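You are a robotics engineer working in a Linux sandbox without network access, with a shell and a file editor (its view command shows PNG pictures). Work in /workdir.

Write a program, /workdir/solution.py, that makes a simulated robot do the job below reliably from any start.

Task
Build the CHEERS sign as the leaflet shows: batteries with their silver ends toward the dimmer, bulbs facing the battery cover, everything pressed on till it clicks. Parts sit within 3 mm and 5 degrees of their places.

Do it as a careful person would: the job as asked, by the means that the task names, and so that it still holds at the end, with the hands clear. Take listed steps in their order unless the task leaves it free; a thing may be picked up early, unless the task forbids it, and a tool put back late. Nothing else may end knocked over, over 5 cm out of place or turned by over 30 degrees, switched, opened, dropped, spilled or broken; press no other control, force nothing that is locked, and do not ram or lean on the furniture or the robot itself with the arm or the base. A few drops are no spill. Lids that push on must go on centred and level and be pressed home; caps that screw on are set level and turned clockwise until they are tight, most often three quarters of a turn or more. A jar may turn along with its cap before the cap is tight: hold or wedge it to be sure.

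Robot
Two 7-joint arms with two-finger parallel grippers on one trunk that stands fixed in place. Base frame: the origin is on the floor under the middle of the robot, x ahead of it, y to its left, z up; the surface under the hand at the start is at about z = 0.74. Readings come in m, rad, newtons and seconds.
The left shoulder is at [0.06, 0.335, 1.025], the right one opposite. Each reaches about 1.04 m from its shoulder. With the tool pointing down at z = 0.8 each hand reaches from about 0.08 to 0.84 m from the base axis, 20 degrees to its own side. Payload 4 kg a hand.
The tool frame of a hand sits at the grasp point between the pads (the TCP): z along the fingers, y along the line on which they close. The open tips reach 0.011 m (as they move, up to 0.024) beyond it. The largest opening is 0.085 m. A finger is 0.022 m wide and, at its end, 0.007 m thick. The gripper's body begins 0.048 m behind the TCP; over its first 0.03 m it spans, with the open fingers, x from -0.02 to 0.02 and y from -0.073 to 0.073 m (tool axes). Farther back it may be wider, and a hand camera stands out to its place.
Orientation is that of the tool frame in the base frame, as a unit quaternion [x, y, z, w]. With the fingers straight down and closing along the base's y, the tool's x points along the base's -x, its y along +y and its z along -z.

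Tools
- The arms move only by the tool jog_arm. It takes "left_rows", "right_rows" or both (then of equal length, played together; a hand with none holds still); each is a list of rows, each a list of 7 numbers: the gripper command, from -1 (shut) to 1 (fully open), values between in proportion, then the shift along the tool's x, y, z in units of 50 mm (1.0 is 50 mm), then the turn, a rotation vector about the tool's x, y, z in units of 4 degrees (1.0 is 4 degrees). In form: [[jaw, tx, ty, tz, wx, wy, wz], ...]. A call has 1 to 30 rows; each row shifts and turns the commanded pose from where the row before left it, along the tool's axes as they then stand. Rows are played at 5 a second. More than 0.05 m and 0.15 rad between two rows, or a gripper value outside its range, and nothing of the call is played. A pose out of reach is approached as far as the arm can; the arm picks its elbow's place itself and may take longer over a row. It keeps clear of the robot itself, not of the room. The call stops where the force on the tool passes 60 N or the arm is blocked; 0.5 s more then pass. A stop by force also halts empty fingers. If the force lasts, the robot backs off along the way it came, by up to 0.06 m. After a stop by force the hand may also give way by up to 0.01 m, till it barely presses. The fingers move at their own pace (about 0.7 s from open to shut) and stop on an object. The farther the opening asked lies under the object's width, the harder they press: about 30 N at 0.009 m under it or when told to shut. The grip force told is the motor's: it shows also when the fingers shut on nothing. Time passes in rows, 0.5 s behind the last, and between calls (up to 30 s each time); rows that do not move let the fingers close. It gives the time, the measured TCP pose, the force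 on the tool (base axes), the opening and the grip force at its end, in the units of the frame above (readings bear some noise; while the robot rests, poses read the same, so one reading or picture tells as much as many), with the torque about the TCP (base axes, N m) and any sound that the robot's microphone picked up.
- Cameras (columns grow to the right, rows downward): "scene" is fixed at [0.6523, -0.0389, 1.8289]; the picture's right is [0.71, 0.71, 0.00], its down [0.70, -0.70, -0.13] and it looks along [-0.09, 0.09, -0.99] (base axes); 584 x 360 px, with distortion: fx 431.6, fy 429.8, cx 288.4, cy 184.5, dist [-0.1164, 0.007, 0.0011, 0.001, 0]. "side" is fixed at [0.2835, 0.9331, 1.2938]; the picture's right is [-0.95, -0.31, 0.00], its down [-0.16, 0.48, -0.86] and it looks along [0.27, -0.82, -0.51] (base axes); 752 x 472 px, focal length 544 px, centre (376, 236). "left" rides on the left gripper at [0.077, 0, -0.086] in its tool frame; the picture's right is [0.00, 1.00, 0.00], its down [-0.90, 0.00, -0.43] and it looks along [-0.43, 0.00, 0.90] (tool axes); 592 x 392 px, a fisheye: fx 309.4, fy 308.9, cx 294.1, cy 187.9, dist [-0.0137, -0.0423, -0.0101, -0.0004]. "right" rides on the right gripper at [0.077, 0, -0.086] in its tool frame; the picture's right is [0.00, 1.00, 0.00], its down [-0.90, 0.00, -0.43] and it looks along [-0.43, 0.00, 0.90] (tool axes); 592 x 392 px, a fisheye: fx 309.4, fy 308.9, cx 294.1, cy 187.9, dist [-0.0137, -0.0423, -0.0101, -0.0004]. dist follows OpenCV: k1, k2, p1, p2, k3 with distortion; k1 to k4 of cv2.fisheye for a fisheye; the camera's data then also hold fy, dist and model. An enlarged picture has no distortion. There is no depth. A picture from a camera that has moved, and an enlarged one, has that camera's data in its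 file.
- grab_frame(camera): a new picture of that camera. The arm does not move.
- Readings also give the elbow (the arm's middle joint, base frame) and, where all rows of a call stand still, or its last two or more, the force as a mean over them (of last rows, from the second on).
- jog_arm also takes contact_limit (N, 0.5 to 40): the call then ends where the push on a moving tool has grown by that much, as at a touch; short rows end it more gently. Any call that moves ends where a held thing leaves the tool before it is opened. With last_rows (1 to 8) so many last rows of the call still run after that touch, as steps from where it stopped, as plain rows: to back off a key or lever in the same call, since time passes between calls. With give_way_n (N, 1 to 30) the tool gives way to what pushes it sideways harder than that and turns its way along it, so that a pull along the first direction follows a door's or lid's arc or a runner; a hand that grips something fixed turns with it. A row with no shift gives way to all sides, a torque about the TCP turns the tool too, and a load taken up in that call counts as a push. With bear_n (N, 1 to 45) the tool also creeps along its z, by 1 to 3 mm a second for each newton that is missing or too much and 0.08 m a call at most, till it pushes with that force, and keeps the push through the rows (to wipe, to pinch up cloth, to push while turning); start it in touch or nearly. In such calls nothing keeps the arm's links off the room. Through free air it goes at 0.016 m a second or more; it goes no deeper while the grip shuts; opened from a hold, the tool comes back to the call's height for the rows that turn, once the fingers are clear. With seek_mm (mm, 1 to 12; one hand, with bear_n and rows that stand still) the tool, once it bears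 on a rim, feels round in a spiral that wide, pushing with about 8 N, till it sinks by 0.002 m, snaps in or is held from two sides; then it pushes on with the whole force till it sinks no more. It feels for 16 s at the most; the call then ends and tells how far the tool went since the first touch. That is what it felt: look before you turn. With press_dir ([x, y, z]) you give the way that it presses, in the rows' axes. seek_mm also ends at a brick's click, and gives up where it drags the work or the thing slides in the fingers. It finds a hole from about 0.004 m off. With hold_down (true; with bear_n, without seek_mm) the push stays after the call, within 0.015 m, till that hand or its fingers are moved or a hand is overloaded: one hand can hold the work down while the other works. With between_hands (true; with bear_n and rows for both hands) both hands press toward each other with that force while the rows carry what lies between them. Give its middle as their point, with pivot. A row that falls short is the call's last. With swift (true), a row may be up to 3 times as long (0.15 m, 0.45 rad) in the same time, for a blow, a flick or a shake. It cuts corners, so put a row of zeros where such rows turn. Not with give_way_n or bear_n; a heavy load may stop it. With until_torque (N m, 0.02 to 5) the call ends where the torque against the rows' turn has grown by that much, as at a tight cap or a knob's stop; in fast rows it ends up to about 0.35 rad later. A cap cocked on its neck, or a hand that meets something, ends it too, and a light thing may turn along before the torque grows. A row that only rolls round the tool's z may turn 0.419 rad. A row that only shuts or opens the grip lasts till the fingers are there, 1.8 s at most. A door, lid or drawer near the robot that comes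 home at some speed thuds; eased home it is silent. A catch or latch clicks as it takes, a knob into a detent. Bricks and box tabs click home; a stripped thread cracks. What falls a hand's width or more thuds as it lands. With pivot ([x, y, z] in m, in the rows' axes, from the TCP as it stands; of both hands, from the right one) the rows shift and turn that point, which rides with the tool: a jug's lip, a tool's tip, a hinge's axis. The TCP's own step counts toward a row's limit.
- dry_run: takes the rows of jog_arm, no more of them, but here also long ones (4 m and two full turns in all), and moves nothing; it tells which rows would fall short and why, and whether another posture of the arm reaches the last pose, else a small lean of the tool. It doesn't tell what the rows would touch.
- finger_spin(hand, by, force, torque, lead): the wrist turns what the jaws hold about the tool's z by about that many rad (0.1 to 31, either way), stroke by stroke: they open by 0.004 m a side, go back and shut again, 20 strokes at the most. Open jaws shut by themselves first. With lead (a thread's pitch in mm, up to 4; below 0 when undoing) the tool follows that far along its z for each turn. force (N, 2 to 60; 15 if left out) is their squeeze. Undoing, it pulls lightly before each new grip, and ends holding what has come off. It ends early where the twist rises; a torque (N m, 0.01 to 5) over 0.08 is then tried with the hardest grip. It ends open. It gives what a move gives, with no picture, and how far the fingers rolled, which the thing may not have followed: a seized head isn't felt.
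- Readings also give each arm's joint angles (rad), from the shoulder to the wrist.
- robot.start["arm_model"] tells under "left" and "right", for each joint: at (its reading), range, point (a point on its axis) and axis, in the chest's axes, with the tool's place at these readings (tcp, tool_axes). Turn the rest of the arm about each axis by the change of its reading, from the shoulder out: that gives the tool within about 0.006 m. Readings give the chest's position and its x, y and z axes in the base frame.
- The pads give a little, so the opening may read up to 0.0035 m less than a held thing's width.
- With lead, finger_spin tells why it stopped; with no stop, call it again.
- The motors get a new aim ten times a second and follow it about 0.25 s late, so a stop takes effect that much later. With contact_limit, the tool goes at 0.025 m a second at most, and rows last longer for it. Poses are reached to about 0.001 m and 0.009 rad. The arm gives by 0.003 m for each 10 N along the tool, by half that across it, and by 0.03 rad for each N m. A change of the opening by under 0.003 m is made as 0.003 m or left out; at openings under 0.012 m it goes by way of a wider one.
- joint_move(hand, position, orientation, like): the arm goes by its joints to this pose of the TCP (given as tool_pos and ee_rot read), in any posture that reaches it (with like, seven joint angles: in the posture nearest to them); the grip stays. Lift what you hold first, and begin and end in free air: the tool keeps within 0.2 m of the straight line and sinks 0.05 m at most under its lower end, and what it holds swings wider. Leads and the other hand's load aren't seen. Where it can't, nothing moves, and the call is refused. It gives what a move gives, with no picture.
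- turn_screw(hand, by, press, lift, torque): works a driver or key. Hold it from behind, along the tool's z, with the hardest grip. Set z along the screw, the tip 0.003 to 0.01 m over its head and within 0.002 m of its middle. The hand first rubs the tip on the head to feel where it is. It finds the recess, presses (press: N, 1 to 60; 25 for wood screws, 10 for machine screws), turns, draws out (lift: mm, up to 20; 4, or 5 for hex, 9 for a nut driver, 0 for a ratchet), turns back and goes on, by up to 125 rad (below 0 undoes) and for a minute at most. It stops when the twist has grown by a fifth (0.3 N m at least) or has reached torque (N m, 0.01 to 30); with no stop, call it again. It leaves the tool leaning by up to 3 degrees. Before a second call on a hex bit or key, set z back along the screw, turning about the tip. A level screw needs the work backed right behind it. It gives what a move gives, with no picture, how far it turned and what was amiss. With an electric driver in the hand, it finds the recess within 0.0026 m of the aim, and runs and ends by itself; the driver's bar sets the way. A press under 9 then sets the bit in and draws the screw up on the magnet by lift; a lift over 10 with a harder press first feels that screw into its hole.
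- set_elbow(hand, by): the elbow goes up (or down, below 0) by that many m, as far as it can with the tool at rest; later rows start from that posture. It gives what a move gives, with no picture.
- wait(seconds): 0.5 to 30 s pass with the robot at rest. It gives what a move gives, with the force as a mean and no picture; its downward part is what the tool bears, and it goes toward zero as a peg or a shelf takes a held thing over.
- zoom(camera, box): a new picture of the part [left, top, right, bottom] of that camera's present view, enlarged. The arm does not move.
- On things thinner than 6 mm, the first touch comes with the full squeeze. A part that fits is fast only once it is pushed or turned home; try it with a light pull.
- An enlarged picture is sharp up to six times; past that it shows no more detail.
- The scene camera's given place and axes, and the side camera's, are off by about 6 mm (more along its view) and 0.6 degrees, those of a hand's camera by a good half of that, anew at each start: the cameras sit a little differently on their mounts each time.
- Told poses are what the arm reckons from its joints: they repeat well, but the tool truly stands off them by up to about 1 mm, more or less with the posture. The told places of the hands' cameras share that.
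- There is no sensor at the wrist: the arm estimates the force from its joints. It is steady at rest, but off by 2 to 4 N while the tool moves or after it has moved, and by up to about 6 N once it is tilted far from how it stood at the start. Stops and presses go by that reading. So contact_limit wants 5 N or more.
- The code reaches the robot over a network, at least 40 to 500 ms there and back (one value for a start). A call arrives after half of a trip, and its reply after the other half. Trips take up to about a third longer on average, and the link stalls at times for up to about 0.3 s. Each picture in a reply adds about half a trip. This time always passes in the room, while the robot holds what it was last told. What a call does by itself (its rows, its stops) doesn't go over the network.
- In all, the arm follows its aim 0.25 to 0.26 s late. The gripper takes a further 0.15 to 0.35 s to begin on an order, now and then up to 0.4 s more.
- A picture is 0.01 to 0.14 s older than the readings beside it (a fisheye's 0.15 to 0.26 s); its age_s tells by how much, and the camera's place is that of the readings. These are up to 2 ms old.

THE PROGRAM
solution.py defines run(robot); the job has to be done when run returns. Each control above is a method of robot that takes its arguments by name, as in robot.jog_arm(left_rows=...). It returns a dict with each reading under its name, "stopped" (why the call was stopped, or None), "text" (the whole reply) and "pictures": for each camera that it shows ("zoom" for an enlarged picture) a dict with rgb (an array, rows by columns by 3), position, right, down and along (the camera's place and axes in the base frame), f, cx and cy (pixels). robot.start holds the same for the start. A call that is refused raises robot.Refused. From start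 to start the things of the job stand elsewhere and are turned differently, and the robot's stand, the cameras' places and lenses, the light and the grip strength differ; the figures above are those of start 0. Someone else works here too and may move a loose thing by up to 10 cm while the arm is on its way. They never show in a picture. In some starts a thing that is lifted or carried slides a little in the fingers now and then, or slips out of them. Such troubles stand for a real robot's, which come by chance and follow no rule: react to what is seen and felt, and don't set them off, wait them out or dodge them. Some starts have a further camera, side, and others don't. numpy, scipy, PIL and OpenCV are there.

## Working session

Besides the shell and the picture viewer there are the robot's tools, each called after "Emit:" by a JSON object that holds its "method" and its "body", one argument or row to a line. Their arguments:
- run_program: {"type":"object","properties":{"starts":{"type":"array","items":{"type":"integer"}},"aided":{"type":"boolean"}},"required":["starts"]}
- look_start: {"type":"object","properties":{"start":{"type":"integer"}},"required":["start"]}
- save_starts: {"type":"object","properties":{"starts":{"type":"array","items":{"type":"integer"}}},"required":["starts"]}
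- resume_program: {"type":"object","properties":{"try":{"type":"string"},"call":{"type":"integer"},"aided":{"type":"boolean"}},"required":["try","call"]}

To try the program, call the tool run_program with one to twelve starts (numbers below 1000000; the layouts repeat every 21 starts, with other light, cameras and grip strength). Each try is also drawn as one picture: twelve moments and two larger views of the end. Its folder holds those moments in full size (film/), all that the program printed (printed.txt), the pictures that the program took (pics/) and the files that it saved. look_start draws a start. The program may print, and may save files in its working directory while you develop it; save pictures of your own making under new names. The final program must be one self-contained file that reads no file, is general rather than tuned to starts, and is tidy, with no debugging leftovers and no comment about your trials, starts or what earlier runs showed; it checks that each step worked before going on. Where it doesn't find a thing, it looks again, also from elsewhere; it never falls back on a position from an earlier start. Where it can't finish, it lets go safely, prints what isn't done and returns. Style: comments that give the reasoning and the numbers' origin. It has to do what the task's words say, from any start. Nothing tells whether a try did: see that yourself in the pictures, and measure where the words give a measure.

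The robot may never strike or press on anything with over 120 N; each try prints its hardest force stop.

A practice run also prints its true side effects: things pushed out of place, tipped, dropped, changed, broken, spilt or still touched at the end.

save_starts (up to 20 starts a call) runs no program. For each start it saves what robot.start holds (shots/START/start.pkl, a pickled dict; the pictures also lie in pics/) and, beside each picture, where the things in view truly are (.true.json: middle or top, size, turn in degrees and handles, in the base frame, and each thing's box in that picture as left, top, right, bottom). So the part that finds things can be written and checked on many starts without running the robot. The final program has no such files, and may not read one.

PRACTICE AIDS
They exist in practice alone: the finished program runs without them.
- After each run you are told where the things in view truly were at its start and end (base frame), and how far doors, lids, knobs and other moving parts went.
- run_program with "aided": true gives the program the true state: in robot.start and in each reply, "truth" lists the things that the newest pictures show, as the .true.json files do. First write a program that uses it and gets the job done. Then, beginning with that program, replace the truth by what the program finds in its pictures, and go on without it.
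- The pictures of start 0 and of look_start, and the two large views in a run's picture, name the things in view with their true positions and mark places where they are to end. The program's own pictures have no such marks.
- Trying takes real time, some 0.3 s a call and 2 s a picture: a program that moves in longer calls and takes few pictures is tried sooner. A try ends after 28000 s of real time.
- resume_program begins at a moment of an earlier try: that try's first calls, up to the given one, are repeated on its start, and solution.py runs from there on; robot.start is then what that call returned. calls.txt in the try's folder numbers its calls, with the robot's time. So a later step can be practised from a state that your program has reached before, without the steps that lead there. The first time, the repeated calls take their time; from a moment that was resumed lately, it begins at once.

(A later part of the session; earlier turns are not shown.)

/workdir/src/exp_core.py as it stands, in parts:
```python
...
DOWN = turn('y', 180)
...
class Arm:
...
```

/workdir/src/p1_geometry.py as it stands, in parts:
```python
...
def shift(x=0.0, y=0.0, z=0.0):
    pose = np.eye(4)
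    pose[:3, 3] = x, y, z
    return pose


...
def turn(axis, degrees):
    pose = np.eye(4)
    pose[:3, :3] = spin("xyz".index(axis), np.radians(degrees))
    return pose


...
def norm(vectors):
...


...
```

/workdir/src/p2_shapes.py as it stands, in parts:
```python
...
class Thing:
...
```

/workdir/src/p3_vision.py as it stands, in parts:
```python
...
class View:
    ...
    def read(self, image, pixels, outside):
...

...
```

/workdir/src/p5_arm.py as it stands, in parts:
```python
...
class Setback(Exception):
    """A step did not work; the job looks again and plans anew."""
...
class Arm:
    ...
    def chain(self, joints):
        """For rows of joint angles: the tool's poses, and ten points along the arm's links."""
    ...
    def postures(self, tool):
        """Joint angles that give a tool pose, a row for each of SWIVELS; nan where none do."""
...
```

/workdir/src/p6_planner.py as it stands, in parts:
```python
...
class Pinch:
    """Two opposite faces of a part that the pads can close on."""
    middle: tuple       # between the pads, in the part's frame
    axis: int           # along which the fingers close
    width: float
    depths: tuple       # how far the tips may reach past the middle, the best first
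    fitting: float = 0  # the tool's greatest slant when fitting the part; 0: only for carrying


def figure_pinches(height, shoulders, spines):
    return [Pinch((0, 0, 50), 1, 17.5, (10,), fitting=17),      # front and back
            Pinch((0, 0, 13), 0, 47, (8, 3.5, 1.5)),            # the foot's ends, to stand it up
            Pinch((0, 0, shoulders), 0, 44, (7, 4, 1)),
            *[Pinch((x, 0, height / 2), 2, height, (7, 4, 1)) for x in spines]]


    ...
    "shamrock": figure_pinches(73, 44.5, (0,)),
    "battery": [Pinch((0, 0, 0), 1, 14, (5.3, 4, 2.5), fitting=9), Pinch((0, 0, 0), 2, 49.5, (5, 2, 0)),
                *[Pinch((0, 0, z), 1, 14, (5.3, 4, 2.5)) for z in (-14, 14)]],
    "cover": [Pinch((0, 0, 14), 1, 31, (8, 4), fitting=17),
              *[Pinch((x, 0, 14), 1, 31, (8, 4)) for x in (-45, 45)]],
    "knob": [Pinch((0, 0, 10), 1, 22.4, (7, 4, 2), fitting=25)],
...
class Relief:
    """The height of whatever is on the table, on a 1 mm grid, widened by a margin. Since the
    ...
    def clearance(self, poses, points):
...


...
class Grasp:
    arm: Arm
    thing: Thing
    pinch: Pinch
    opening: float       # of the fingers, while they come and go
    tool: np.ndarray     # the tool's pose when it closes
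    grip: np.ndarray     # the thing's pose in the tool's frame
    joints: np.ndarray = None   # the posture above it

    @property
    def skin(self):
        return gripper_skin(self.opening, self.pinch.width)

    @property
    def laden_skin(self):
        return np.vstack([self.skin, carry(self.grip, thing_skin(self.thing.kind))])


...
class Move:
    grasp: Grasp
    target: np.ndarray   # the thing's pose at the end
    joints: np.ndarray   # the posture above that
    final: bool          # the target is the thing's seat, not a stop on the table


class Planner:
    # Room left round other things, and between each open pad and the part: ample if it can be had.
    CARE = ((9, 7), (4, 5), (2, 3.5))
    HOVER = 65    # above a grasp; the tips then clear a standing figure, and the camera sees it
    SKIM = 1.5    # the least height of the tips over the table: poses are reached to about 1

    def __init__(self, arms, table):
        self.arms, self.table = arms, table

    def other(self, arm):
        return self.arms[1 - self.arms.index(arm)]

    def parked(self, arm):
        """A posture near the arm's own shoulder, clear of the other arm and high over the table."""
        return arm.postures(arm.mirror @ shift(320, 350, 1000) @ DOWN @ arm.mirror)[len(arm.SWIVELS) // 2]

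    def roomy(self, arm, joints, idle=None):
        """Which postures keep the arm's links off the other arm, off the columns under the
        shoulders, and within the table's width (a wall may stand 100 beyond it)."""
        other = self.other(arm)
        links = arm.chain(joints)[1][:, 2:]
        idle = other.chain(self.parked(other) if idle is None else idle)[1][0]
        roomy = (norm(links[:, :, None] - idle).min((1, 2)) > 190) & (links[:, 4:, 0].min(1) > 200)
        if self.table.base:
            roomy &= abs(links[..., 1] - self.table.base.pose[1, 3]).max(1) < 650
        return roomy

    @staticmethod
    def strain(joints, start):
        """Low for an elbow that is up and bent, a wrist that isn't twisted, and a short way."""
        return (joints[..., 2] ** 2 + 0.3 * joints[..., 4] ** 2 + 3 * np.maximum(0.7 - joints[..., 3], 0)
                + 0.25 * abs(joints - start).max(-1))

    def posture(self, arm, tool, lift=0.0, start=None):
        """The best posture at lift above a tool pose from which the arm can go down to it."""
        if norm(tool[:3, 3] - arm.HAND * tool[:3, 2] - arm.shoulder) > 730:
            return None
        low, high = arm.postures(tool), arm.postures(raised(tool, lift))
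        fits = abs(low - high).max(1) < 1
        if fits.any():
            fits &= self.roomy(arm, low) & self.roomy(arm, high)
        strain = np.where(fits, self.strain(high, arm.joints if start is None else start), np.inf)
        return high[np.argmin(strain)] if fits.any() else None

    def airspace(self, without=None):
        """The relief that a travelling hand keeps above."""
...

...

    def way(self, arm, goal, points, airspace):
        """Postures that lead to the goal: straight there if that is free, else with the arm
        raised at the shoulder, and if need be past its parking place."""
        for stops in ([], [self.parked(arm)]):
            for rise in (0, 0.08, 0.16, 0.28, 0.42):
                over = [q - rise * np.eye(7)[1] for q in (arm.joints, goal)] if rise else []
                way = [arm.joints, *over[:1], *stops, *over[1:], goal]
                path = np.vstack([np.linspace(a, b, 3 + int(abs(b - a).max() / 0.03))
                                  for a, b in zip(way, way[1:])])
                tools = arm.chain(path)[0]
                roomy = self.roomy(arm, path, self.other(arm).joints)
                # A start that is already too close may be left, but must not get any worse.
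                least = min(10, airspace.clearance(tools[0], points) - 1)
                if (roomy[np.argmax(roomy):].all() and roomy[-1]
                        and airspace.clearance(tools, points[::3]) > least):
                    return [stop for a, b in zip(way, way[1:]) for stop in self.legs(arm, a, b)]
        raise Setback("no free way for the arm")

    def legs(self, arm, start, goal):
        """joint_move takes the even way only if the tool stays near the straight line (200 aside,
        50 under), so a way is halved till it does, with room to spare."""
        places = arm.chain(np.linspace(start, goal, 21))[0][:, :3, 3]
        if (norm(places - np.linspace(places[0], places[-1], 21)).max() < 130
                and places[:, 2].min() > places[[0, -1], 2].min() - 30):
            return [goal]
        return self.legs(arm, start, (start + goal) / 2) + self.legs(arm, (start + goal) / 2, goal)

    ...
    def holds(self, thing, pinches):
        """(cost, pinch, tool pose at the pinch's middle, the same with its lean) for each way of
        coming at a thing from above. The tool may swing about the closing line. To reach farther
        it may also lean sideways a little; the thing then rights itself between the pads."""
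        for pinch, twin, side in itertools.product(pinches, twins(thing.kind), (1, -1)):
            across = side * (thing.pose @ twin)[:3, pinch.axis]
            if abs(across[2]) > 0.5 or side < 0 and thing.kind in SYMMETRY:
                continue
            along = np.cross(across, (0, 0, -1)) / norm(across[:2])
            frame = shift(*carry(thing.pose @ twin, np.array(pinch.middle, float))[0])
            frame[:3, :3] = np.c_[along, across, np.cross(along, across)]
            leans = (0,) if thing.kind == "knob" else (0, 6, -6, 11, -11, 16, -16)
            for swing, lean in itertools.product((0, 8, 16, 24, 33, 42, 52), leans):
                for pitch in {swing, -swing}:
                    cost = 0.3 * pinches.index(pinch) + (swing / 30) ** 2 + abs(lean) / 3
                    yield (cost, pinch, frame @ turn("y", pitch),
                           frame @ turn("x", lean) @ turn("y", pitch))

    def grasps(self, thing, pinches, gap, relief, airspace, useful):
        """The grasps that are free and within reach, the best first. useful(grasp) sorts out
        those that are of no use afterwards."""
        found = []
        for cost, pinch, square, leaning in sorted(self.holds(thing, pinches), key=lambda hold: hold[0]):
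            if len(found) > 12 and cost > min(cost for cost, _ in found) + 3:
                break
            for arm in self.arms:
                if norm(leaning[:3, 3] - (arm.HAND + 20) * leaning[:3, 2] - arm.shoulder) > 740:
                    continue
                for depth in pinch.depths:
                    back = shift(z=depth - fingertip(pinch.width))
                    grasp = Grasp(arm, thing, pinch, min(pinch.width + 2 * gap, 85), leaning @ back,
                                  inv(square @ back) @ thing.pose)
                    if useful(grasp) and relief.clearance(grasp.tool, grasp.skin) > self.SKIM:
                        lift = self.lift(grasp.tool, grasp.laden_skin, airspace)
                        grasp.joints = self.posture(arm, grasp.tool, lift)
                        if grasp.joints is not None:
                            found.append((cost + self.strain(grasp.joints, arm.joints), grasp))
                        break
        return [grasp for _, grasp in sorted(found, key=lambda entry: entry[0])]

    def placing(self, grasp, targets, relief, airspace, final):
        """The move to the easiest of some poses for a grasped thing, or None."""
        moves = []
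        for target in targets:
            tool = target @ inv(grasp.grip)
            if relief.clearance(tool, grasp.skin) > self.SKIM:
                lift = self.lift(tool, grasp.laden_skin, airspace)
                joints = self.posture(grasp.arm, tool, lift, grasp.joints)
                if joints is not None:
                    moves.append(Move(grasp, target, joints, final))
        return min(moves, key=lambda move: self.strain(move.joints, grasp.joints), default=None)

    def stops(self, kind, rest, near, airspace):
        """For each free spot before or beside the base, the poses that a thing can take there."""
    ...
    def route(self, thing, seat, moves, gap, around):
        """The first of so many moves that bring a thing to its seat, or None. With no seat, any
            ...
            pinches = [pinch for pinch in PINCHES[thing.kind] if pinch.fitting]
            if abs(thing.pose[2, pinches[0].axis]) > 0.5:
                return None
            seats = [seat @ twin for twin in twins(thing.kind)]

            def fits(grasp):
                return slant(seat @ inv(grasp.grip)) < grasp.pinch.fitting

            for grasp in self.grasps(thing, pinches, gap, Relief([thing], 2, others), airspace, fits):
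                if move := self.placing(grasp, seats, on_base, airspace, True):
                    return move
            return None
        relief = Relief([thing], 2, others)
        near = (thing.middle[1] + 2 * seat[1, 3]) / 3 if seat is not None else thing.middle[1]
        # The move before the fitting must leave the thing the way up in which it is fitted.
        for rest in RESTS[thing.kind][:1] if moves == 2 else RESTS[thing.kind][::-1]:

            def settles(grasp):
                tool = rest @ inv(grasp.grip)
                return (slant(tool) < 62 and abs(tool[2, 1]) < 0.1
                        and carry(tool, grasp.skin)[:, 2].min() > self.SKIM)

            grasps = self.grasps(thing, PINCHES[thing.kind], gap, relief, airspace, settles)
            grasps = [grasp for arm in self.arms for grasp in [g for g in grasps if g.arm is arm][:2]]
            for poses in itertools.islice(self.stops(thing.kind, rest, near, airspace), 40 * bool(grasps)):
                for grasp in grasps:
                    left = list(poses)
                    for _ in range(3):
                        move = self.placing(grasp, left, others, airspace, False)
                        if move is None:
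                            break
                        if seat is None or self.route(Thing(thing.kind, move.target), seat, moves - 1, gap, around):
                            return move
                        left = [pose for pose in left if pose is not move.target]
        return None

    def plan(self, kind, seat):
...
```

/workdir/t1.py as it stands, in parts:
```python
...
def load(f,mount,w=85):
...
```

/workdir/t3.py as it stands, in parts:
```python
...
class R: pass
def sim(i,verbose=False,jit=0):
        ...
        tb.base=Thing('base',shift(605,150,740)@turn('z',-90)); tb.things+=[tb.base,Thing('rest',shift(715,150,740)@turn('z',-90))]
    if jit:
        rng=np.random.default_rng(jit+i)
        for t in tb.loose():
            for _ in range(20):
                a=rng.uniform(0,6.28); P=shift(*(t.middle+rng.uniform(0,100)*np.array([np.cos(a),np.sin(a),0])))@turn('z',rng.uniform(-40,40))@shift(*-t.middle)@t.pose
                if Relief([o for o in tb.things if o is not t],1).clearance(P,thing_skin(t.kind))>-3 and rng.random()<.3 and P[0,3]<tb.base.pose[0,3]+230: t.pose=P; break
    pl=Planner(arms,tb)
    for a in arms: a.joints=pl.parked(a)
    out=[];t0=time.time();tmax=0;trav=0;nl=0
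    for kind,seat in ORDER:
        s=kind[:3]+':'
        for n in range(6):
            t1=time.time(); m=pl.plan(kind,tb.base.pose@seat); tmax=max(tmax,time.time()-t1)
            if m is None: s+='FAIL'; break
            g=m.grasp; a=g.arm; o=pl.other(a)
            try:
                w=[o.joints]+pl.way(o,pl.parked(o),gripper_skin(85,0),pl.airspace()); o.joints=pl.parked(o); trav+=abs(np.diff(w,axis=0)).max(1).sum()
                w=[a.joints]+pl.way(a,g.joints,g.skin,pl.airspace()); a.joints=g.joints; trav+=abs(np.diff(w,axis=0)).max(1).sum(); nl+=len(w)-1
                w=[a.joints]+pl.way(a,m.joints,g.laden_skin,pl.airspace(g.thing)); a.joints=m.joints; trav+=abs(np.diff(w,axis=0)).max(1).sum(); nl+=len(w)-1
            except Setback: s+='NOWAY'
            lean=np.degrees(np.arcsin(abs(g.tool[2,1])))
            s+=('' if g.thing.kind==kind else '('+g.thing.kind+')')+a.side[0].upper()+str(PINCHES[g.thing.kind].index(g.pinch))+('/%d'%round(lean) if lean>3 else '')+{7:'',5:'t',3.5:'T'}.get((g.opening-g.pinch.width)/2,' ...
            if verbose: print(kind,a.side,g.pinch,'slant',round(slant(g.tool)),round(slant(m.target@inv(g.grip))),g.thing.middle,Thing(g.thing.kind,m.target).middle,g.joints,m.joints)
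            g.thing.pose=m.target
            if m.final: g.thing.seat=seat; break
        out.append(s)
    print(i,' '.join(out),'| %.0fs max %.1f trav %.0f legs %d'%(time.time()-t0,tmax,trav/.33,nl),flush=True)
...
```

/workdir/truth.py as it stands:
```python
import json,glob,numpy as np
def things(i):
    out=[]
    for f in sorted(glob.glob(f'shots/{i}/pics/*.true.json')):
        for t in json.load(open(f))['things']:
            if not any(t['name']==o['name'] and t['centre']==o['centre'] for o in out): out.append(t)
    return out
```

```bash
cd /workdir; export OMP_NUM_THREADS=1; python - <<'E'
s=open('/workdir/src/p6_planner.py').read()
s=s.replace('''        return arm.postures(arm.mirror @ shift(320, 350, 1000) @ DOWN @ arm.mirror)[len(arm.SWIVELS) // 2]
''','''        return self.PARKED
''').replace('''    SKIM = 1.5 ''','''    PARKED = np.array([0, -0.05, 0, 2.1, 0, 1.09, 0])
    SKIM = 1.5 ''')
open('/workdir/src/p6_planner.py','w').write(s)
E
python - <<'E'
from t3 import *
r=R(); r.start=pickle.load(open(f'shots/0/start.pkl','rb'))
a=Arm(r,'left'); print(a.postures(shift(300,340,1000)@turn('z',180)@DOWN)[6]); print(a.chain(Planner.PARKED))
E
timeout 500 python t3.py [0] v
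```

```text
[-0.05 -0.11  0.    2.12  0.    1.13  0.05]
(array([[[  1.  ,   0.  ,   0.  , 318.36],
        [  0.  ,  -1.  ,   0.  , 328.8 ],
        [  0.  ,   0.  ,  -1.  , 990.86],
        [  0.  ,   0.  ,   0.  ,   1.  ]]]), array([[[  60.  ,  330.  , 1025.  ],
        [  52.99,  333.93, 1165.09],
        [  45.98,  337.87, 1305.18],
        [  38.97,  341.8 , 1445.27],
        [ 131.93,  337.47, 1396.97],
        [ 224.9 ,  333.13, 1348.66],
        [ 317.87,  328.8 , 1300.36],
        [ 318.03,  328.8 , 1197.19],
        [ 318.2 ,  328.8 , 1094.03],
        [ 318.36,  328.8 ,  990.86]]]))
battery left Pinch(middle=(0, 0, 0), axis=1, width=14, depths=(5.3, 4, 2.5), fitting=9) slant 0 0 [437.86 148.32 747.  ] [531.   251.35 777.  ] [0.45 0.55 0.   1.9  0.   0.69 0.71] [0.16 0.6  0.   1.67 0.   0.87 1.41]
battery left Pinch(middle=(0, 0, 0), axis=1, width=14, depths=(5.3, 4, 2.5), fitting=9) slant 0 0 [577.19 434.71 747.  ] [531.   193.35 777.  ] [-0.2   0.74  0.    1.51  0.    0.9   1.2 ] [ 0.28  0.62  0.    1.62  0.    0.9  -1.85]
battery left Pinch(middle=(-45, 0, 14), axis=1, width=31, depths=(8, 4), fitting=0) slant 8 8 [729.  32. 751.] [375.   30.  751.5] [ 0.31  1.12  0.    0.67 -0.13  1.29 -2.02] [ 0.55  0.56  0.    1.89 -0.22  0.7  -1.43]
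cover left Pinch(middle=(0, 0, 14), axis=1, width=31, depths=(8, 4), fitting=17) slant 8 8 [375.   30.  751.5] [531.  193.  777.5] [ 0.99  0.59  0.2   1.81  0.03  0.79 -1.89] [ 0.37  0.65  0.    1.57  0.16  0.98 -2.03]
knob left Pinch(middle=(0, 0, 10), axis=1, width=22.4, depths=(7, 4, 2), fitting=25) slant 0 0 [463.   76.  748.6] [531.   20.  774.6] [ 0.56  0.64  0.    1.7   0.    0.79 -1.42] [ 0.58  0.77  0.    1.33  0.    1.04 -1.1 ]
shamrock left Pinch(middle=(0, 0, 44.5), axis=0, width=44, depths=(7, 4, 1), fitting=0) slant 33 59 [ 475.05 -129.    750.7 ] [405.   190.   776.45] [ 1.23  0.78  0.2   1.62  0.71  0.58 -1.66] [0.88 0.97 0.   1.49 0.57 1.59 0.41]
shamrock left Pinch(middle=(0, 0, 50), axis=1, width=17.5, depths=(10,), fitting=17) slant 0 0 [405.   190.   776.45] [582.   339.   802.45] [ 0.38  0.4   0.    2.01  0.    0.73 -0.38] [-0.02  0.64  0.    1.46  0.    1.04 -1.55]
C left Pinch(middle=(0, 0, 13), axis=0, width=47, depths=(8, 3.5, 1.5), fitting=0) slant 33 59 [428.   -22.   750.64] [405. 190. 778.] [ 0.2   0.76 -0.4   1.78 -0.54  0.6  -1.31] [ 1.    1.03  0.2   1.49  0.46  1.47 -2.65]
C left Pinch(middle=(0, 0, 50), axis=1, width=17.5, depths=(10,), fitting=17) slant 0 0 [405. 190. 778.] [582. 285. 804.] [ 0.38  0.4   0.    2.01  0.    0.73 -0.38] [ 0.08  0.63  0.    1.44  0.    1.07 -1.65]
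H left Pinch(middle=(0, 0, 13), axis=0, width=47, depths=(8, 3.5, 1.5), fitting=0) slant 0 0 [661.   315.   750.64] [345.   270.   750.64] [0.02 0.94 0.   1.06 0.   1.15 0.03] [-0.18  0.43 -0.6   2.27  0.46  0.56  0.8 ]
H left Pinch(middle=(0, 0, 13), axis=0, width=47, depths=(8, 3.5, 1.5), fitting=0) slant 33 59 [345.   270.   750.64] [405. 230. 778.] [-1.01  0.78 -1.    2.3   0.16  0.45 -1.57] [ 0.83  0.99  0.    1.61  0.62  1.46 -2.78]
H left Pinch(middle=(0, 0, 50), axis=1, width=17.5, depths=(10,), fitting=17) slant 0 0 [405. 230. 778.] [582. 231. 804.] [ 0.28  0.37  0.    2.06  0.    0.71 -0.28] [ 0.19  0.62  0.    1.38  0.    1.14 -1.76]
E right Pinch(middle=(0, 0, 13), axis=0, width=47, depths=(8, 3.5, 1.5), fitting=0) slant 33 59 [ 580.   -291.    750.64] [405.  30. 778.] [0.25 0.62 0.   2.03 1.53 0.34 1.04] [ 0.11  0.99 -0.2   1.66 -0.93  1.11  2.55]
E left Pinch(middle=(0, 0, 50), axis=1, width=17.5, depths=(10,), fitting=17) slant 0 0 [405.  30. 778.] [582. 177. 804.] [ 0.71  0.55  0.    1.73  0.    0.86 -1.24] [ 0.28  0.65  0.    1.32  0.    1.17 -1.85]
E left Pinch(middle=(0, 0, 13), axis=0, width=47, depths=(8, 3.5, 1.5), fitting=0) slant 0 0 [721.   402.   750.64] [405.   190.   750.64] [-0.14  1.02  0.    0.9   0.    1.23 -2.  ] [ 0.33  0.5   0.    2.01 -0.    0.63 -0.86]
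E left Pinch(middle=(0, 0, 13), axis=0, width=47, depths=(8, 3.5, 1.5), fitting=0) slant 33 59 [405.   190.   750.64] [405. 150. 778.] [ 0.49  0.56 -0.4   2.31  1.42  0.78  0.51] [ 1.03  1.08  0.2   1.36  0.42  1.57 -2.63]
E right Pinch(middle=(0, 0, 50), axis=1, width=17.5, depths=(10,), fitting=17) slant 0 0 [405. 150. 778.] [582. 123. 804.] [ 0.95  0.82  0.    1.19  0.    1.13 -0.95] [0.71 1.12 0.   0.37 0.   1.65 0.86]
R left Pinch(middle=(0, 0, 13), axis=0, width=47, depths=(8, 3.5, 1.5), fitting=0) slant 33 59 [596.   516.   750.64] [405. 230. 778.] [-0.2   1.21  0.    0.64  0.28  1.8   0.51] [ 0.95  0.99  0.2   1.62  0.51  1.38 -2.67]
R left Pinch(middle=(0, 0, 50), axis=1, width=17.5, depths=(10,), fitting=17) slant 0 0 [405. 230. 778.] [582.  69. 804.] [ 0.28  0.37  0.    2.06  0.    0.71 -0.28] [ 0.46  0.74  0.    1.15  0.    1.25 -2.03]
S left Pinch(middle=(0, 0, 13), axis=0, width=47, depths=(8, 3.5, 1.5), fitting=0) slant 0 0 [423.   298.   750.64] [405.   110.   750.64] [ 0.04  0.5   0.    2.02  0.    0.62 -0.64] [ 0.51  0.56  0.    1.9  -0.    0.69 -1.04]
S left Pinch(middle=(0, 0, 58), axis=0, width=44, depths=(7, 4, 1), fitting=0) slant 33 59 [405.   110.   750.64] [405.  30. 778.] [ 1.22  0.58  0.2   2.13  0.87  0.63 -2.34] [ 0.05  0.72  0.    2.2  -1.49  1.03 -0.25]
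S right Pinch(middle=(0, 0, 50), axis=1, width=17.5, depths=(10,), fitting=17) slant 0 0 [405.  30. 778.] [582.  15. 804.] [ 0.8   0.63  0.    1.58  0.    0.93 -0.8 ] [ 0.58  0.86  0.    0.93  0.    1.35 -2.15]
shamrock left Pinch(middle=(0, 0, 13), axis=0, width=47, depths=(8, 3.5, 1.5), fitting=0) slant 33 59 [ 344.95 -157.    750.7 ] [405.   -90.   776.45] [ 0.83  1.06  0.    0.96 -0.43  1.51 -0.76] [ 0.23  1.01 -0.2   1.59 -1.    1.08  2.49]
shamrock left Pinch(middle=(0, 0, 50), axis=1, width=17.5, depths=(10,), fitting=17) slant 0 0 [405.   -90.   776.45] [582.   -39.   802.45] [0.88 0.71 0.   1.41 0.   1.02 2.78] [ 0.61  0.9   0.    0.84  0.    1.41 -2.18]
0 bat:L0 bat:L0 bat:(cover)L1FAIL cov:L0 kno:L0 sha:L2L0 C:L1L0 H:L1L1L0 E:R1L0 E:L1L1R0 R:L1L0 S:L1L2R0 sha:L1L0 | 15s max 2.9 trav 269 legs 86
```

```bash
cd /workdir; export OMP_NUM_THREADS=1; python - <<'E'
s=open('/workdir/src/p6_planner.py').read()
def rep(a,b,n=1):
    global s
    assert s.count(a)>=1,a
    s=s.replace(a,b)
rep('''    fitting: float = 0  # the tool's greatest slant when fitting the part; 0: only for carrying
''','''    cost: float = 0     # of using it rather than the surest one
    fitting: float = 0  # the tool's greatest slant when fitting the part; 0: only for carrying
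''')
rep("Pinch((0, 0, shoulders), 0, 44, (7, 4, 1)),","Pinch((0, 0, shoulders), 0, 44, (7, 4, 1), 2),")
rep("2, height, (7, 4, 1)) for","2, height, (7, 4, 1), 2.5) for")
rep('''    "battery": [Pinch((0, 0, 0), 1, 14, (5.3, 4, 2.5), fitting=9), Pinch((0, 0, 0), 2, 49.5, (5, 2, 0)),
                *[Pinch((0, 0, z), 1, 14, (5.3, 4, 2.5)) for z in (-14, 14)]],''','''    "battery": [Pinch((0, 0, 0), 1, 14, (5.3, 4, 2.5), fitting=9),
                *[Pinch((0, 0, z), 1, 14, (5.3, 4, 2.5), abs(z) / 12) for z in (-16, -8, 8, 16)],
                *[Pinch((0, y, 0), 2, 49.5, (5, 2, -1), 1 + abs(y) / 7) for y in (-7, 0, 7)]],''')
rep("1, 31, (8, 4)) for x","1, 31, (8, 4), 1) for x")
rep("cost = 0.3 * pinches.index(pinch) + (swing","cost = pinch.cost + (swing")
rep('''    joints: np.ndarray = None   # the posture above it
''','''    joints: np.ndarray = None   # the posture above it
    cost: float = 0
''')
rep('''    final: bool          # the target is the thing's seat, not a stop on the table
''','''    final: bool          # the target is the thing's seat, not a stop on the table
    cost: float
''')
rep("cost > min(cost for cost, _ in found) + 3","cost > min(grasp.cost for grasp in found) + 2")
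rep('''                            found.append((cost + self.strain(grasp.joints, arm.joints), grasp))
''','''                            grasp.cost = cost + self.strain(grasp.joints, arm.joints)
                            found.append(grasp)
''')
rep("return [grasp for _, grasp in sorted(found, key=lambda entry: entry[0])]","return sorted(found, key=lambda grasp: grasp.cost)")
rep('''                    moves.append(Move(grasp, target, joints, final))
        return min(moves, key=lambda move: self.strain(move.joints, grasp.joints), default=None)
''','''                    cost = grasp.cost + self.strain(joints, grasp.joints)
                    moves.append(Move(grasp, target, joints, final, cost))
        return sorted(moves, key=lambda move: move.cost)
''')
rep('''    def placing(self, grasp, targets, relief, airspace, final):
        """The move to the easiest of some poses for a grasped thing, or None."""''','''    def placings(self, grasp, targets, relief, airspace, final):
        """The moves that bring a grasped thing to some of these poses, the easiest first."""''')
rep('''            for grasp in self.grasps(thing, pinches, gap, Relief([thing], 2, others), airspace, fits):
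                if move := self.placing(grasp, seats, on_base, airspace, True):
                    return move
            return None
        relief = Relief([thing], 2, others)
''','''            found = []
            for grasp in self.grasps(thing, pinches, gap, Relief([thing], 1, others), airspace, fits):
                if not found or grasp.cost < min(move.cost for move in found):
                    found += self.placings(grasp, seats, on_base, airspace, True)
            return min(found, key=lambda move: move.cost, default=None)
        relief = Relief([thing], 1, others)
''')
rep('''            grasps = [grasp for arm in self.arms for grasp in [g for g in grasps if g.arm is arm][:2]]
            for poses in itertools.islice(self.stops(thing.kind, rest, near, airspace), 40 * bool(grasps)):
                for grasp in grasps:
                    left = list(poses)
                    for _ in range(3):
                        move = self.placing(grasp, left, others, airspace, False)
                        if move is None:
                            break
                        if seat is None or self.route(Thing(thing.kind, move.target), seat, moves - 1, gap, around):
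                            return move
                        left = [pose for pose in left if pose is not move.target]
        return None
''','''            for i, grasp in enumerate(grasps):
                if sum(earlier.arm is grasp.arm for earlier in grasps[:i]) > 2:
                    continue
                for poses in itertools.islice(self.stops(thing.kind, rest, near, airspace), 40):
                    for move in self.placings(grasp, poses, others, airspace, False)[:4]:
                        there = Thing(thing.kind, move.target)
                        if seat is None or self.route(there, seat, moves - 1, gap, around):
                            return move
        return None
''')
rep("CARE = ((9, 7), (4, 5), (2, 3.5))","CARE = ((9, 7), (4, 5), (2, 3.5), (1, 2.5))")
open('/workdir/src/p6_planner.py','w').write(s)
s=open('t3.py').read(); rep("3.5:'T'","3.5:'T',2.5:'TT'"); open('t3.py','w').write(s)
E
(timeout 560 python t3.py "range(0,10)" > /tmp/a.txt &  timeout 560 python t3.py "range(10,20)" > /tmp/b.txt; wait); cat /tmp/a.txt /tmp/b.txt
```

```text
0 bat:L0 bat:L0 bat:L7tR0 cov:L0 kno:L0 sha:L1L0 C:R1L0 H:L1L1L0 E:R1L0 E:L1L1L0 R:L1L0 S:L1L1NOWAYR0 sha:R1L0 | 11s max 1.8 trav 278 legs 75
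1 bat:L0 bat:L0 bat:R0/6 cov:L0 kno:L0 sha:R1L0 C:L1L0 H:L1L0 E:L1L0 E:R1L0 R:L1R0 S:L1R0 sha:L3R0R0 | 7s max 0.9 trav 287 legs 84
2 bat:L0 bat:L0 bat:L0 cov:L0 kno:L0 sha:R1L0 C:R3L0L0 H:L1L0 E:L1L0 E:L3L0L0 R:L1L0 S:L2R0 sha:R1L0 | 6s max 0.5 trav 303 legs 95
3 bat:L0 bat:L0 bat:R0R0 cov:L0 kno:R0 sha:R1NOWAYL0 C:NOWAYL3NOWAYL0NOWAYL0 H:NOWAYL4NOWAYL0NOWAYL0 E:NOWAYL1NOWAYL1NOWAYL0 E:NOWAYR3NOWAYL0NOWAYL0 R:NOWAYL1NOWAYR2NOWAYL0 S:NOWAYL1NOWAYL1NOWAYL0 sha:NOWAYR1NOWAYL0 | 9s max 0.9 trav 78 legs 14
4 bat:L0 bat:L0 bat:L2tL0 cov:L0/6 kno:L0 sha:R1L0 C:R1L0 H:L1L0 E:L1L0 E:R3L0L0 R:L1L0 S:L3R0/6L0 sha:R1L0 | 8s max 1.6 trav 296 legs 93
5 bat:L0 bat:L0 bat:L0 cov:L2/11L0 kno:L0 sha:R1L0 C:R3L0L0 H:L1L1L0 E:L3L0L0 E:R1L2L0 R:L3L1L0 S:L3L0R0 sha:R1L0 | 16s max 7.4 trav 313 legs 101
6 bat:L0 bat:R0 bat:R0 cov:L0 kno:R0 sha:R1L0 C:R3L0L0 H:L4L0L0 E:R1L0 E:L3L0L0 R:L1L0 S:L3R0L0 sha:L1L1R0 | 9s max 0.9 trav 322 legs 92
7 bat:L0 bat:L0 bat:R0 cov:R0R0 kno:R0 sha:R1L0 C:R3L0L0 H:L1L0 E:L3L0L0 E:R3R0L0 R:L1R0 S:L3L0R0 sha:R3L0R0 | 8s max 0.8 trav 343 legs 98
8 bat:L0 bat:L0 bat:L2L0 cov:L0 kno:L0 sha:R1L0 C:R1L0 H:L1L0 E:L1L0 E:R3L0L0 R:L3L0L0 S:L3L0L0 sha:L3R0R0 | 8s max 0.6 trav 308 legs 91
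9 bat:L0/6 bat:L0 bat:L6L0 cov:L0 kno:L0 sha:NOWAYR1L0 C:R1L0 H:L1L0 E:L1L0 E:R1L0 R:L2L0 S:L1L0 sha:R3L0R0 | 6s max 0.4 trav 271 legs 77
10 bat:L0 bat:L0 bat:R0 cov:R0L0 kno:R0 sha:L1L0 C:R3L0L0 H:L4L0L0 E:R3L0L0 E:L3L0L0 R:L1L0 S:L3L0L0 sha:R1L0 | 8s max 0.6 trav 346 legs 101
11 bat:L0 bat:L0 bat:R0 cov:L0 kno:L0 sha:R1L0 C:R1L0 H:L1L0 E:R1L0 E:L1L0 R:L2L0 S:L3L0/6L0 sha:R2tR0 | 8s max 1.3 trav 263 legs 86
12 bat:L0 bat:L0 bat:R0 cov:L0 kno:R0 sha:R1L0 C:R3L0L0 H:L3R0L0 E:L1L0 E:L3L0L0 R:L3R0L0 S:L1R0 sha:R1R0 | 7s max 0.6 trav 327 legs 95
13 bat:L0 bat:R0 bat:L0L0 cov:L0 kno:R0 sha:R1L0 C:R3L0L0 H:L1L0 E:L1L0 E:L1L1L0 R:L1L2L0 S:L1L0 sha:R1L0 | 8s max 0.8 trav 299 legs 89
14 bat:L0/6 bat:L3L0 bat:L6L0 cov:L0/11 kno:L0 sha:R1L0 C:R1L0 H:L2L2L0 E:L1L0 E:L3L0L0 R:L3L0L0 S:L1L0 sha:R3L0L0 | 9s max 0.9 trav 318 legs 91
15 bat:R0 bat:L0 bat:L0 cov:L0 kno:R0 sha:L2L0 C:R1L0 H:L4L0L0 E:L1L0 E:R1NOWAYL0 R:L2L2R0 S:L3R0L0 sha:R3R0R0 | 8s max 0.7 trav 316 legs 84
16 bat:L0 bat:R0 bat:L0 cov:L0/6 kno:L0 sha:L1L0 C:R1L0 H:L4L0L0 E:R1L0 E:L1L2L0 R:L1L0 S:L1R1L0 sha:R1L0 | 8s max 0.7 trav 290 legs 84
17 bat:L0 bat:L0 bat:L0 cov:L0 kno:L0 sha:L3L0L0 C:R1L0 H:L1L0 E:R1L0 E:L1L0 R:L1L1L0 S:L1L0 sha:R3L0R0 | 7s max 0.8 trav 304 legs 87
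18 bat:L0 bat:R0 bat:R6L0 cov:L0/6 kno:R0 sha:R1L0 C:R1L0 H:L2R1L0 E:L1L0 E:R1L0 R:L3L0R0 S:L1R0 sha:R1R0 | 7s max 0.7 trav 318 legs 81
19 bat:L0 bat:L0 bat:R0R0 cov:L0/6 kno:R0 sha:R1L0 C:R1L0 H:L3L0L0 E:L1L0 E:R1L0 R:L1R0 S:L1NOWAYR0 sha:R1R0 | 6s max 0.4 trav 292 legs 74
```

```bash
cd /workdir; export OMP_NUM_THREADS=1; python - <<'E'
s=open('t3.py').read()
s=s.replace("except Setback: s+='NOWAY'","""except Setback:
                s+='NOWAY'; print('noway',kind,a.side,'o',o.joints,'a',a.joints,'pick',g.joints,'put',m.joints,'\\n',o.chain(o.joints)[1][0][[3,6,9]].round().tolist(),a.chain(a.joints)[1][0][[3,6,9]].round().tolist(),tb.base.pose[:2,3])
                return""")
open('t3.py','w').write(s)
E
python t3.py "[0,3,9,15,19]"
```

```text
noway S right o [-0.01  0.95 -0.2   1.81 -0.89  1.1   2.66] a [ 0.   -0.05  0.    2.1   0.    1.09  0.  ] pick [ 0.85  0.59  0.    1.66  0.    0.89 -1.37] put [ 0.58  0.86  0.    0.93  0.    1.35 -2.15] 
 [[401.0, 345.0, 1271.0], [515.0, 273.0, 987.0], [383.0, 43.0, 827.0]] [[39.0, -342.0, 1445.0], [318.0, -329.0, 1300.0], [318.0, -329.0, 991.0]] [555. 150.]
noway shamrock left o [ 0.91  0.92  0.2   1.88 -2.13  0.93  2.69] a [ 0.   -0.05  0.    2.1   0.    1.09  0.  ] pick [ 0.21  0.31  0.    2.17  0.    0.67 -0.21] put [ 0.08  0.64  0.    1.45  0.    1.05 -1.65] 
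 [[275.0, -73.0, 1280.0], [375.0, -21.0, 987.0], [375.0, 245.0, 827.0]] [[39.0, 342.0, 1445.0], [318.0, 329.0, 1300.0], [318.0, 329.0, 991.0]] [555. 100.]
noway shamrock right o [ 0.   -0.05  0.    2.1   0.    1.09  0.  ] a [ 0.2   0.9  -0.2   1.36 -0.51  0.54 -1.92] pick [ 0.2   0.9  -0.2   1.36 -0.51  0.54 -1.92] put [ 0.77  0.96  0.    1.72 -2.03  0.75  2.66] 
 [[39.0, 342.0, 1445.0], [318.0, 329.0, 1300.0], [318.0, 329.0, 991.0]] [[387.0, -277.0, 1285.0], [604.0, -158.0, 1091.0], [678.0, -7.0, 831.0]] [555. 250.]
noway E left o [ 1.28  1.    0.2   1.61  0.65  1.3  -2.6 ] a [ 0.   -0.05  0.    2.1   0.    1.09  0.  ] pick [ 0.81  0.75  0.    1.34 -0.15  1.09 -1.26] put [0.52 0.8  0.   1.05 0.12 1.36 1.02] 
 [[172.0, 5.0, 1254.0], [265.0, 143.0, 987.0], [397.0, -87.0, 827.0]] [[39.0, 342.0, 1445.0], [318.0, 329.0, 1300.0], [318.0, 329.0, 991.0]] [555. 100.]
noway S right o [-0.44  1.   -0.6   2.02 -1.11  0.6   2.69] a [ 0.   -0.05  0.    2.1   0.    1.09  0.  ] pick [ 0.78  0.74  0.    1.36  0.    1.05 -0.78] put [ 0.47  0.91  0.    0.82  0.    1.41 -2.05] 
 [[376.0, 492.0, 1251.0], [455.0, 341.0, 987.0], [455.0, 75.0, 827.0]] [[39.0, -342.0, 1445.0], [318.0, -329.0, 1300.0], [318.0, -329.0, 991.0]] [605. 100.]
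```

```bash
cd /workdir; export OMP_NUM_THREADS=1; python - <<'E'
s=open('/workdir/src/p6_planner.py').read()
def rep(a,b,n=1):
    global s
    assert s.count(a)>=1,a
    s=s.replace(a,b)
a=s.index('    def way(self'); b=s.index('    def legs(self')
s=s[:a]+'''    def way(self, arm, goal, points, airspace):
        """Postures that lead to the goal: straight there if that is free, else with the arm
        raised at the shoulder, else by ever wider detours."""
        ends, up = np.array([arm.joints, goal]), -np.eye(7)[1]
        dice = np.random.default_rng(0)
        detours = [[], *(ends + rise * up for rise in (0.08, 0.16, 0.28)),
                   *(np.clip(ends + 0.25 * up + dice.normal(0, spread, (2, 7)), arm.LOWEST, arm.HIGHEST)
                     for spread in np.linspace(0.05, 0.6, 600))]
        # A start that is already too close may be left, but must not get any worse.
        idle = self.other(arm).joints
        least_height = min(10, airspace.clearance(arm.chain(arm.joints)[0], points) - 1)
        least_room = min(-25, self.room(arm, arm.joints, idle)[0] - 5)
        for detour in detours:
            way = [arm.joints, *detour, goal]
            path = np.vstack([np.linspace(a, b, 3 + int(abs(b - a).max() / 0.03)) for a, b in zip(way, way[1:])])
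            if (self.room(arm, path, idle).min() > least_room
                    and airspace.clearance(arm.chain(path)[0], points[::3]) > least_height):
                return [stop for a, b in zip(way, way[1:]) for stop in self.legs(arm, a, b)]
        raise Setback("there is no free way for the arm")

'''+s[b:]
a=s.index('    def roomy(self'); b=s.index('    @staticmethod\n    def strain')
s=s[:a]+'''    def room(self, arm, joints, idle):
        """The room that postures have to spare, between the links' middle lines and: the other
        arm, the columns under the shoulders, and the table's ends (a wall may stand 100 beyond)."""
        links, others = arm.chain(joints)[1][:, 2:], self.other(arm).chain(idle)[1][0]
        room = np.minimum(norm(links[:, :, None] - others).min((1, 2)) - 220, links[:, 4:, 0].min(1) - 230)
        if self.table.base:
            room = np.minimum(room, 635 - abs(links[..., 1] - self.table.base.pose[1, 3]).max(1))
        return room

'''+s[b:]
a=s.index('    def parked(self'); b=s.index('    def room(self')
s=s[:a]+s[b:]
rep("fits &= self.roomy(arm, low) & self.roomy(arm, high)","fits &= np.minimum(self.room(arm, low, self.PARKED), self.room(arm, high, self.PARKED)) > 0")
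rep("    PARKED = np.array([0, -0.05, 0, 2.1, 0, 1.09, 0])\n","    # The idle arm waits with its hand 260 before its shoulder and 250 over the table.\n    PARKED = np.array([0, -0.05, 0, 2.1, 0, 1.09, 0])\n")
open('/workdir/src/p6_planner.py','w').write(s)
s=open('t3.py').read(); rep("pl.parked(a)","pl.PARKED"); rep("pl.parked(o)","pl.PARKED"); open('t3.py','w').write(s)
E
(timeout 560 python t3.py "range(0,20)" > /tmp/a.txt &  timeout 560 python t3.py "range(0,20)" q 100 > /tmp/b.txt; wait); cat /tmp/a.txt /tmp/b.txt | cut -c1-210
```

```text
0 bat:L0 bat:L0 bat:L7tR0 cov:L0 kno:L0 sha:R1L0 C:R1L0 H:L1L1L0 E:R1L0 E:L1L1L0 R:L1L0 S:L1L1R0 sha:R1L0 | 11s max 1.9 trav 306 legs 79
1 bat:L0 bat:L0 bat:R0/6 cov:L0 kno:L0 sha:R1L0 C:L1L0 H:L1L0 E:L1L0 E:R1L0 R:L1R0 S:L1R0 sha:L3R0R0 | 7s max 0.9 trav 290 legs 84
2 bat:L0 bat:L0 bat:L0 cov:L0 kno:L0 sha:R1L0 C:R3L0L0 H:L1L0 E:L1L0 E:L3L0L0 R:L1L0 S:L2R0 sha:R1L0 | 7s max 0.5 trav 301 legs 94
3 bat:L0 bat:L0 bat:R0R0 cov:L0 kno:R0 sha:R1L0 C:L3L0L0 H:L4L0L0 E:L1L1L0 E:R3L0R0 R:L1R2L0 S:L1L1R0 sha:R1L0 | 11s max 0.9 trav 338 legs 102
4 bat:L0 bat:L0 bat:L2tL0 cov:L0/6 kno:L0 sha:R1L0 C:R1L0 H:L1L0 E:L1L0 E:R3L0L0 R:L1L0 S:L3L0/11R0 sha:R1R0 | 9s max 1.6 trav 275 legs 94
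5 bat:L0 bat:L0 bat:L0 cov:L2/11L0 kno:L0 sha:R1L0 C:R3L0L0 H:L1L1L0 E:L3L0L0 E:R1L2L0 R:L3L1R0 S:L3L0R0 sha:R1R0 | 16s max 6.9 trav 326 legs 97
6 bat:L0 bat:R0 bat:R0 cov:L0 kno:R0 sha:R1L0 C:R3L0L0 H:L4L0L0 E:R1L0 E:L3L0L0 R:L1L0 S:L3R0R0 sha:L1L1R0 | 9s max 0.9 trav 318 legs 94
7 bat:L0 bat:L0 bat:R0 cov:R0R0 kno:R0 sha:L1L0 C:R3L0L0 H:L1L0 E:L3L0L0 E:R3L0L0 R:L1L0 S:L3L0R0 sha:R3L0R0 | 9s max 0.7 trav 353 legs 101
8 bat:L0 bat:L0 bat:L2L0 cov:L0 kno:L0 sha:R1L0 C:R1L0 H:L1L0 E:L1L0 E:R1L2L0 R:L3L0L0 S:L3L0L0 sha:L3R0R0 | 9s max 0.7 trav 282 legs 89
9 bat:L0/6 bat:L0 bat:L6L0 cov:L0 kno:L0 sha:R1L0 C:R3L0L0 H:L1L0 E:L1L0 E:R1L0 R:L2L0 S:L1L0 sha:R3L0R0 | 7s max 0.5 trav 306 legs 80
10 bat:L0 bat:L0 bat:R0 cov:R0L0 kno:R0 sha:R1L0 C:R3L0L0 H:L4L0L0 E:R3L0L0 E:L3L0L0 R:L1L0 S:L3L0R0 sha:R1L0 | 8s max 0.6 trav 363 legs 100
11 bat:L0 bat:L0 bat:R0 cov:L0 kno:L0 sha:R1L0 C:R1L0 H:L1L0 E:R1L0 E:L1L0 R:L2L0 S:L3L0/6L0 sha:R2tR0 | 9s max 1.3 trav 261 legs 86
12 bat:L0 bat:L0 bat:R0 cov:L0 kno:R0 sha:R1L0 C:R3L0L0 H:L3L0L0 E:L1L0 E:L3R0L0 R:L3L0R0 S:L1R0 sha:L1R0 | 8s max 0.6 trav 341 legs 96
13 bat:L0 bat:R0 bat:L0L0 cov:L0 kno:R0 sha:R1L0 C:R3L0L0 H:L1L0 E:L1L0 E:L1L1L0 R:L1L2L0 S:L1L0 sha:R1L0 | 8s max 0.8 trav 297 legs 90
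14 bat:L0/6 bat:L3L0 bat:L6L0 cov:L0/11 kno:L0 sha:R1L0 C:R1L0 H:L2L2L0 E:L1L0 E:L3L0L0 R:L3L0L0 S:L1L0 sha:R3L0R0 | 9s max 0.9 trav 330 legs 88
15 bat:R0 bat:L0 bat:L0 cov:L0 kno:R0 sha:L2L0 C:R1L0 H:L4L0L0 E:L1L0 E:R3L0R0 R:L2L2R0 S:L3R0L0 sha:R3R0R0 | 8s max 0.7 trav 355 legs 85
16 bat:L0 bat:R0 bat:L0 cov:L0/6 kno:L0 sha:L1L0 C:R1L0 H:L4L0L0 E:R1L0 E:L1L2L0 R:L1L0 S:L1R1L0 sha:R1L0 | 8s max 0.7 trav 297 legs 83
17 bat:L0 bat:L0 bat:L0 cov:L0 kno:L0 sha:L3L0L0 C:R1L0 H:L1L0 E:L1L0 E:L1L0 R:L1L1L0 S:L1L0 sha:R3L0R0 | 8s max 0.8 trav 295 legs 91
18 bat:L0 bat:R0 bat:R6L0 cov:L0/6 kno:R0 sha:R1L0 C:R1L0 H:L2R1L0 E:L1L0 E:R1L0 R:L3R0R0 S:L1R0 sha:R1R0 | 8s max 0.8 trav 306 legs 84
19 bat:L0 bat:L0 bat:R0R0 cov:L0/6 kno:R0 sha:R1L0 C:R1L0 H:L3L0L0 E:L1L0 E:R1L0 R:L1L0 S:L1R0 sha:R1R0 | 6s max 0.5 trav 297 legs 81
0 bat:L0 bat:L1L0 bat:L1TTL0 cov:L0 kno:L0 sha:R1L0 C:R1L0 H:L2L2L0 E:R1L0 E:L1L1L0 R:L1L0 S:L1L1R0 sha:R1L0 | 17s max 5.6 trav 289 legs 85
1 bat:L0 bat:R0 bat:L6L0 cov:L0 kno:L0 sha:R1L0 C:L1L0 H:L4L0L0 E:R1L0 E:L1L1L0 R:L3R0L0 S:L1R0 sha:L3R0R0 | 10s max 1.0 trav 327 legs 93
2 bat:L0 bat:L0 bat:L0 cov:L0 kno:L0 sha:R1L0 C:R1L0 H:L1L0 E:L1L0 E:L3L0L0 R:L3L0R0 S:L3L0R0 sha:R1L0 | 7s max 0.6 trav 303 legs 85
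3 bat:L0 bat:L4L0 bat:R6L0 cov:L0 kno:R0 sha:L1L0 C:R3L0L0 H:L4L0L0 E:L1L1L0 E:R3L0R0 R:L3R0L0 S:L1R0 sha:R1L0 | 10s max 1.0 trav 370 legs 101
4 bat:L5L0 bat:L3L0 bat:L2tL0 cov:L0/6 kno:L0 sha:R2L2L0 C:R2L0 H:L3L0L0 E:L1L0 E:R3L0L0 R:L1L0 S:L1L1R0 sha:R3R0L0 | 14s max 1.6 trav 335 legs 112
5 bat:L0 bat:L0 bat:L2L0 cov:R0L0 kno:L0 sha:R1L0 C:R3L0L0 H:L2L1L0 E:R1L0 E:L3L0L0 R:L2L0 S:L3L0R0 sha:R1R0 | 9s max 0.6 trav 321 legs 94
6 bat:L0 bat:R0 bat:R0 cov:L0 kno:R0 sha:R2L0 C:R1L0 H:L1L0 E:L1R0 E:L3L0L0 R:L1L0 S:L3L0R0 sha:R1L0 | 7s max 0.7 trav 319 legs 82
7 bat:L0 bat:L3R0 bat:L6L0 cov:R2L0 kno:R0 sha:R3L0L0 C:R3L0L0 H:L1L0 E:R3L0L0 E:L3L0L0 R:L1R0 S:L1R0 sha:R3L0R0 | 10s max 0.7 trav 391 legs 92
8 bat:L0 bat:L0 bat:L0 cov:L0 kno:L0 sha:L1L0 C:R1L1L0 H:L1L0 E:L2L0 E:R3L0L0 R:L3L0L0 S:L1L1L0 sha:R1L1R0 | 9s max 1.0 trav 306 legs 99
9 bat:L0 bat:L0 bat:L6L0 cov:L0 kno:L0 sha:R1L0 C:R3L0L0 H:L4L0L0 E:R1L0 E:L1L0 R:L2L0 S:L1L0 sha:R3L0R0 | 8s max 0.8 trav 303 legs 86
10 bat:L0 bat:L0 bat:R0 cov:R0L0 kno:R0 sha:R1L0 C:R1L0 H:L4L0L0 E:R1L0 E:L3L0L0 R:L1L0 S:L3L0R0 sha:R1L0 | 7s max 0.6 trav 331 legs 81
11 bat:L0 bat:L0 bat:R3L0 cov:L0 kno:L0 sha:R1L0 C:R1L0 H:L2L1L0 E:R1L0 E:L1L0 R:L2L0 S:L3L1L0 sha:R2tR0 | 10s max 1.0 trav 270 legs 86
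12 bat:L0 bat:L0 bat:R2tR0 cov:L0 kno:R0 sha:R1L0 C:R3L0L0 H:L3L0L0 E:L2L0 E:R3R0L0 R:L3L0R0 S:L1R0 sha:R1R0 | 9s max 1.4 trav 329 legs 101
13 bat:L0 bat:L0 bat:R0 cov:L0 kno:R0 sha:R1L0 C:R1L0 H:L2L0 E:L3L0L0 E:L3L0L0 R:L3L0L0 S:L1L0 sha:R1L0 | 8s max 0.6 trav 316 legs 76
14 bat:L0 bat:L0 bat:L0 cov:L0/6 kno:L0 sha:R1L0 C:R2L2L0 H:L2L1L0 E:L1L0 E:L1L1L0 R:L3L0L0 S:L1L0 sha:R3L0R0 | 10s max 1.1 trav 318 legs 88
15 bat:L0 bat:L0 bat:L1L0 cov:L0 kno:R0 sha:R1L0 C:R1L0 H:L3L0L0 E:L1L0 E:R3L0R0 R:L1R0 S:L3R0L0 sha:R3R0R0 | 9s max 0.8 trav 340 legs 82
16 bat:L0 bat:L0 bat:L6L0 cov:L0/6 kno:L0T sha:R1L0 C:R1L0 H:L4L0L0 E:L1L0 E:R3L0L0 R:L1L0 S:L3L0R0 sha:R1L0 | 9s max 1.4 trav 310 legs 99
17 bat:L0 bat:L0 bat:R6L0 cov:L0 kno:L0 sha:R3L0/6L0 C:R2L0 H:L1L0 E:R1L0 E:L1L0 R:L1L1L0 S:L1L0 sha:L3R0R0 | 8s max 0.8 trav 317 legs 98
18 bat:L0 bat:R0 bat:R6R0 cov:L0 kno:R0 sha:L1L0 C:R1L0 H:L2R1L0 E:R1L0 E:L1L0 R:L1R0 S:L1R0 sha:R1R0 | 7s max 0.8 trav 327 legs 78
19 bat:L0 bat:L0 bat:R0R0 cov:L0/11 kno:R0 sha:R1L0 C:R3L0/6L0 H:L3L0L0 E:L1L0 E:R1L0 R:L1L0 S:L1L1R0 sha:R1R0 | 7s max 0.6 trav 314 legs 95
```

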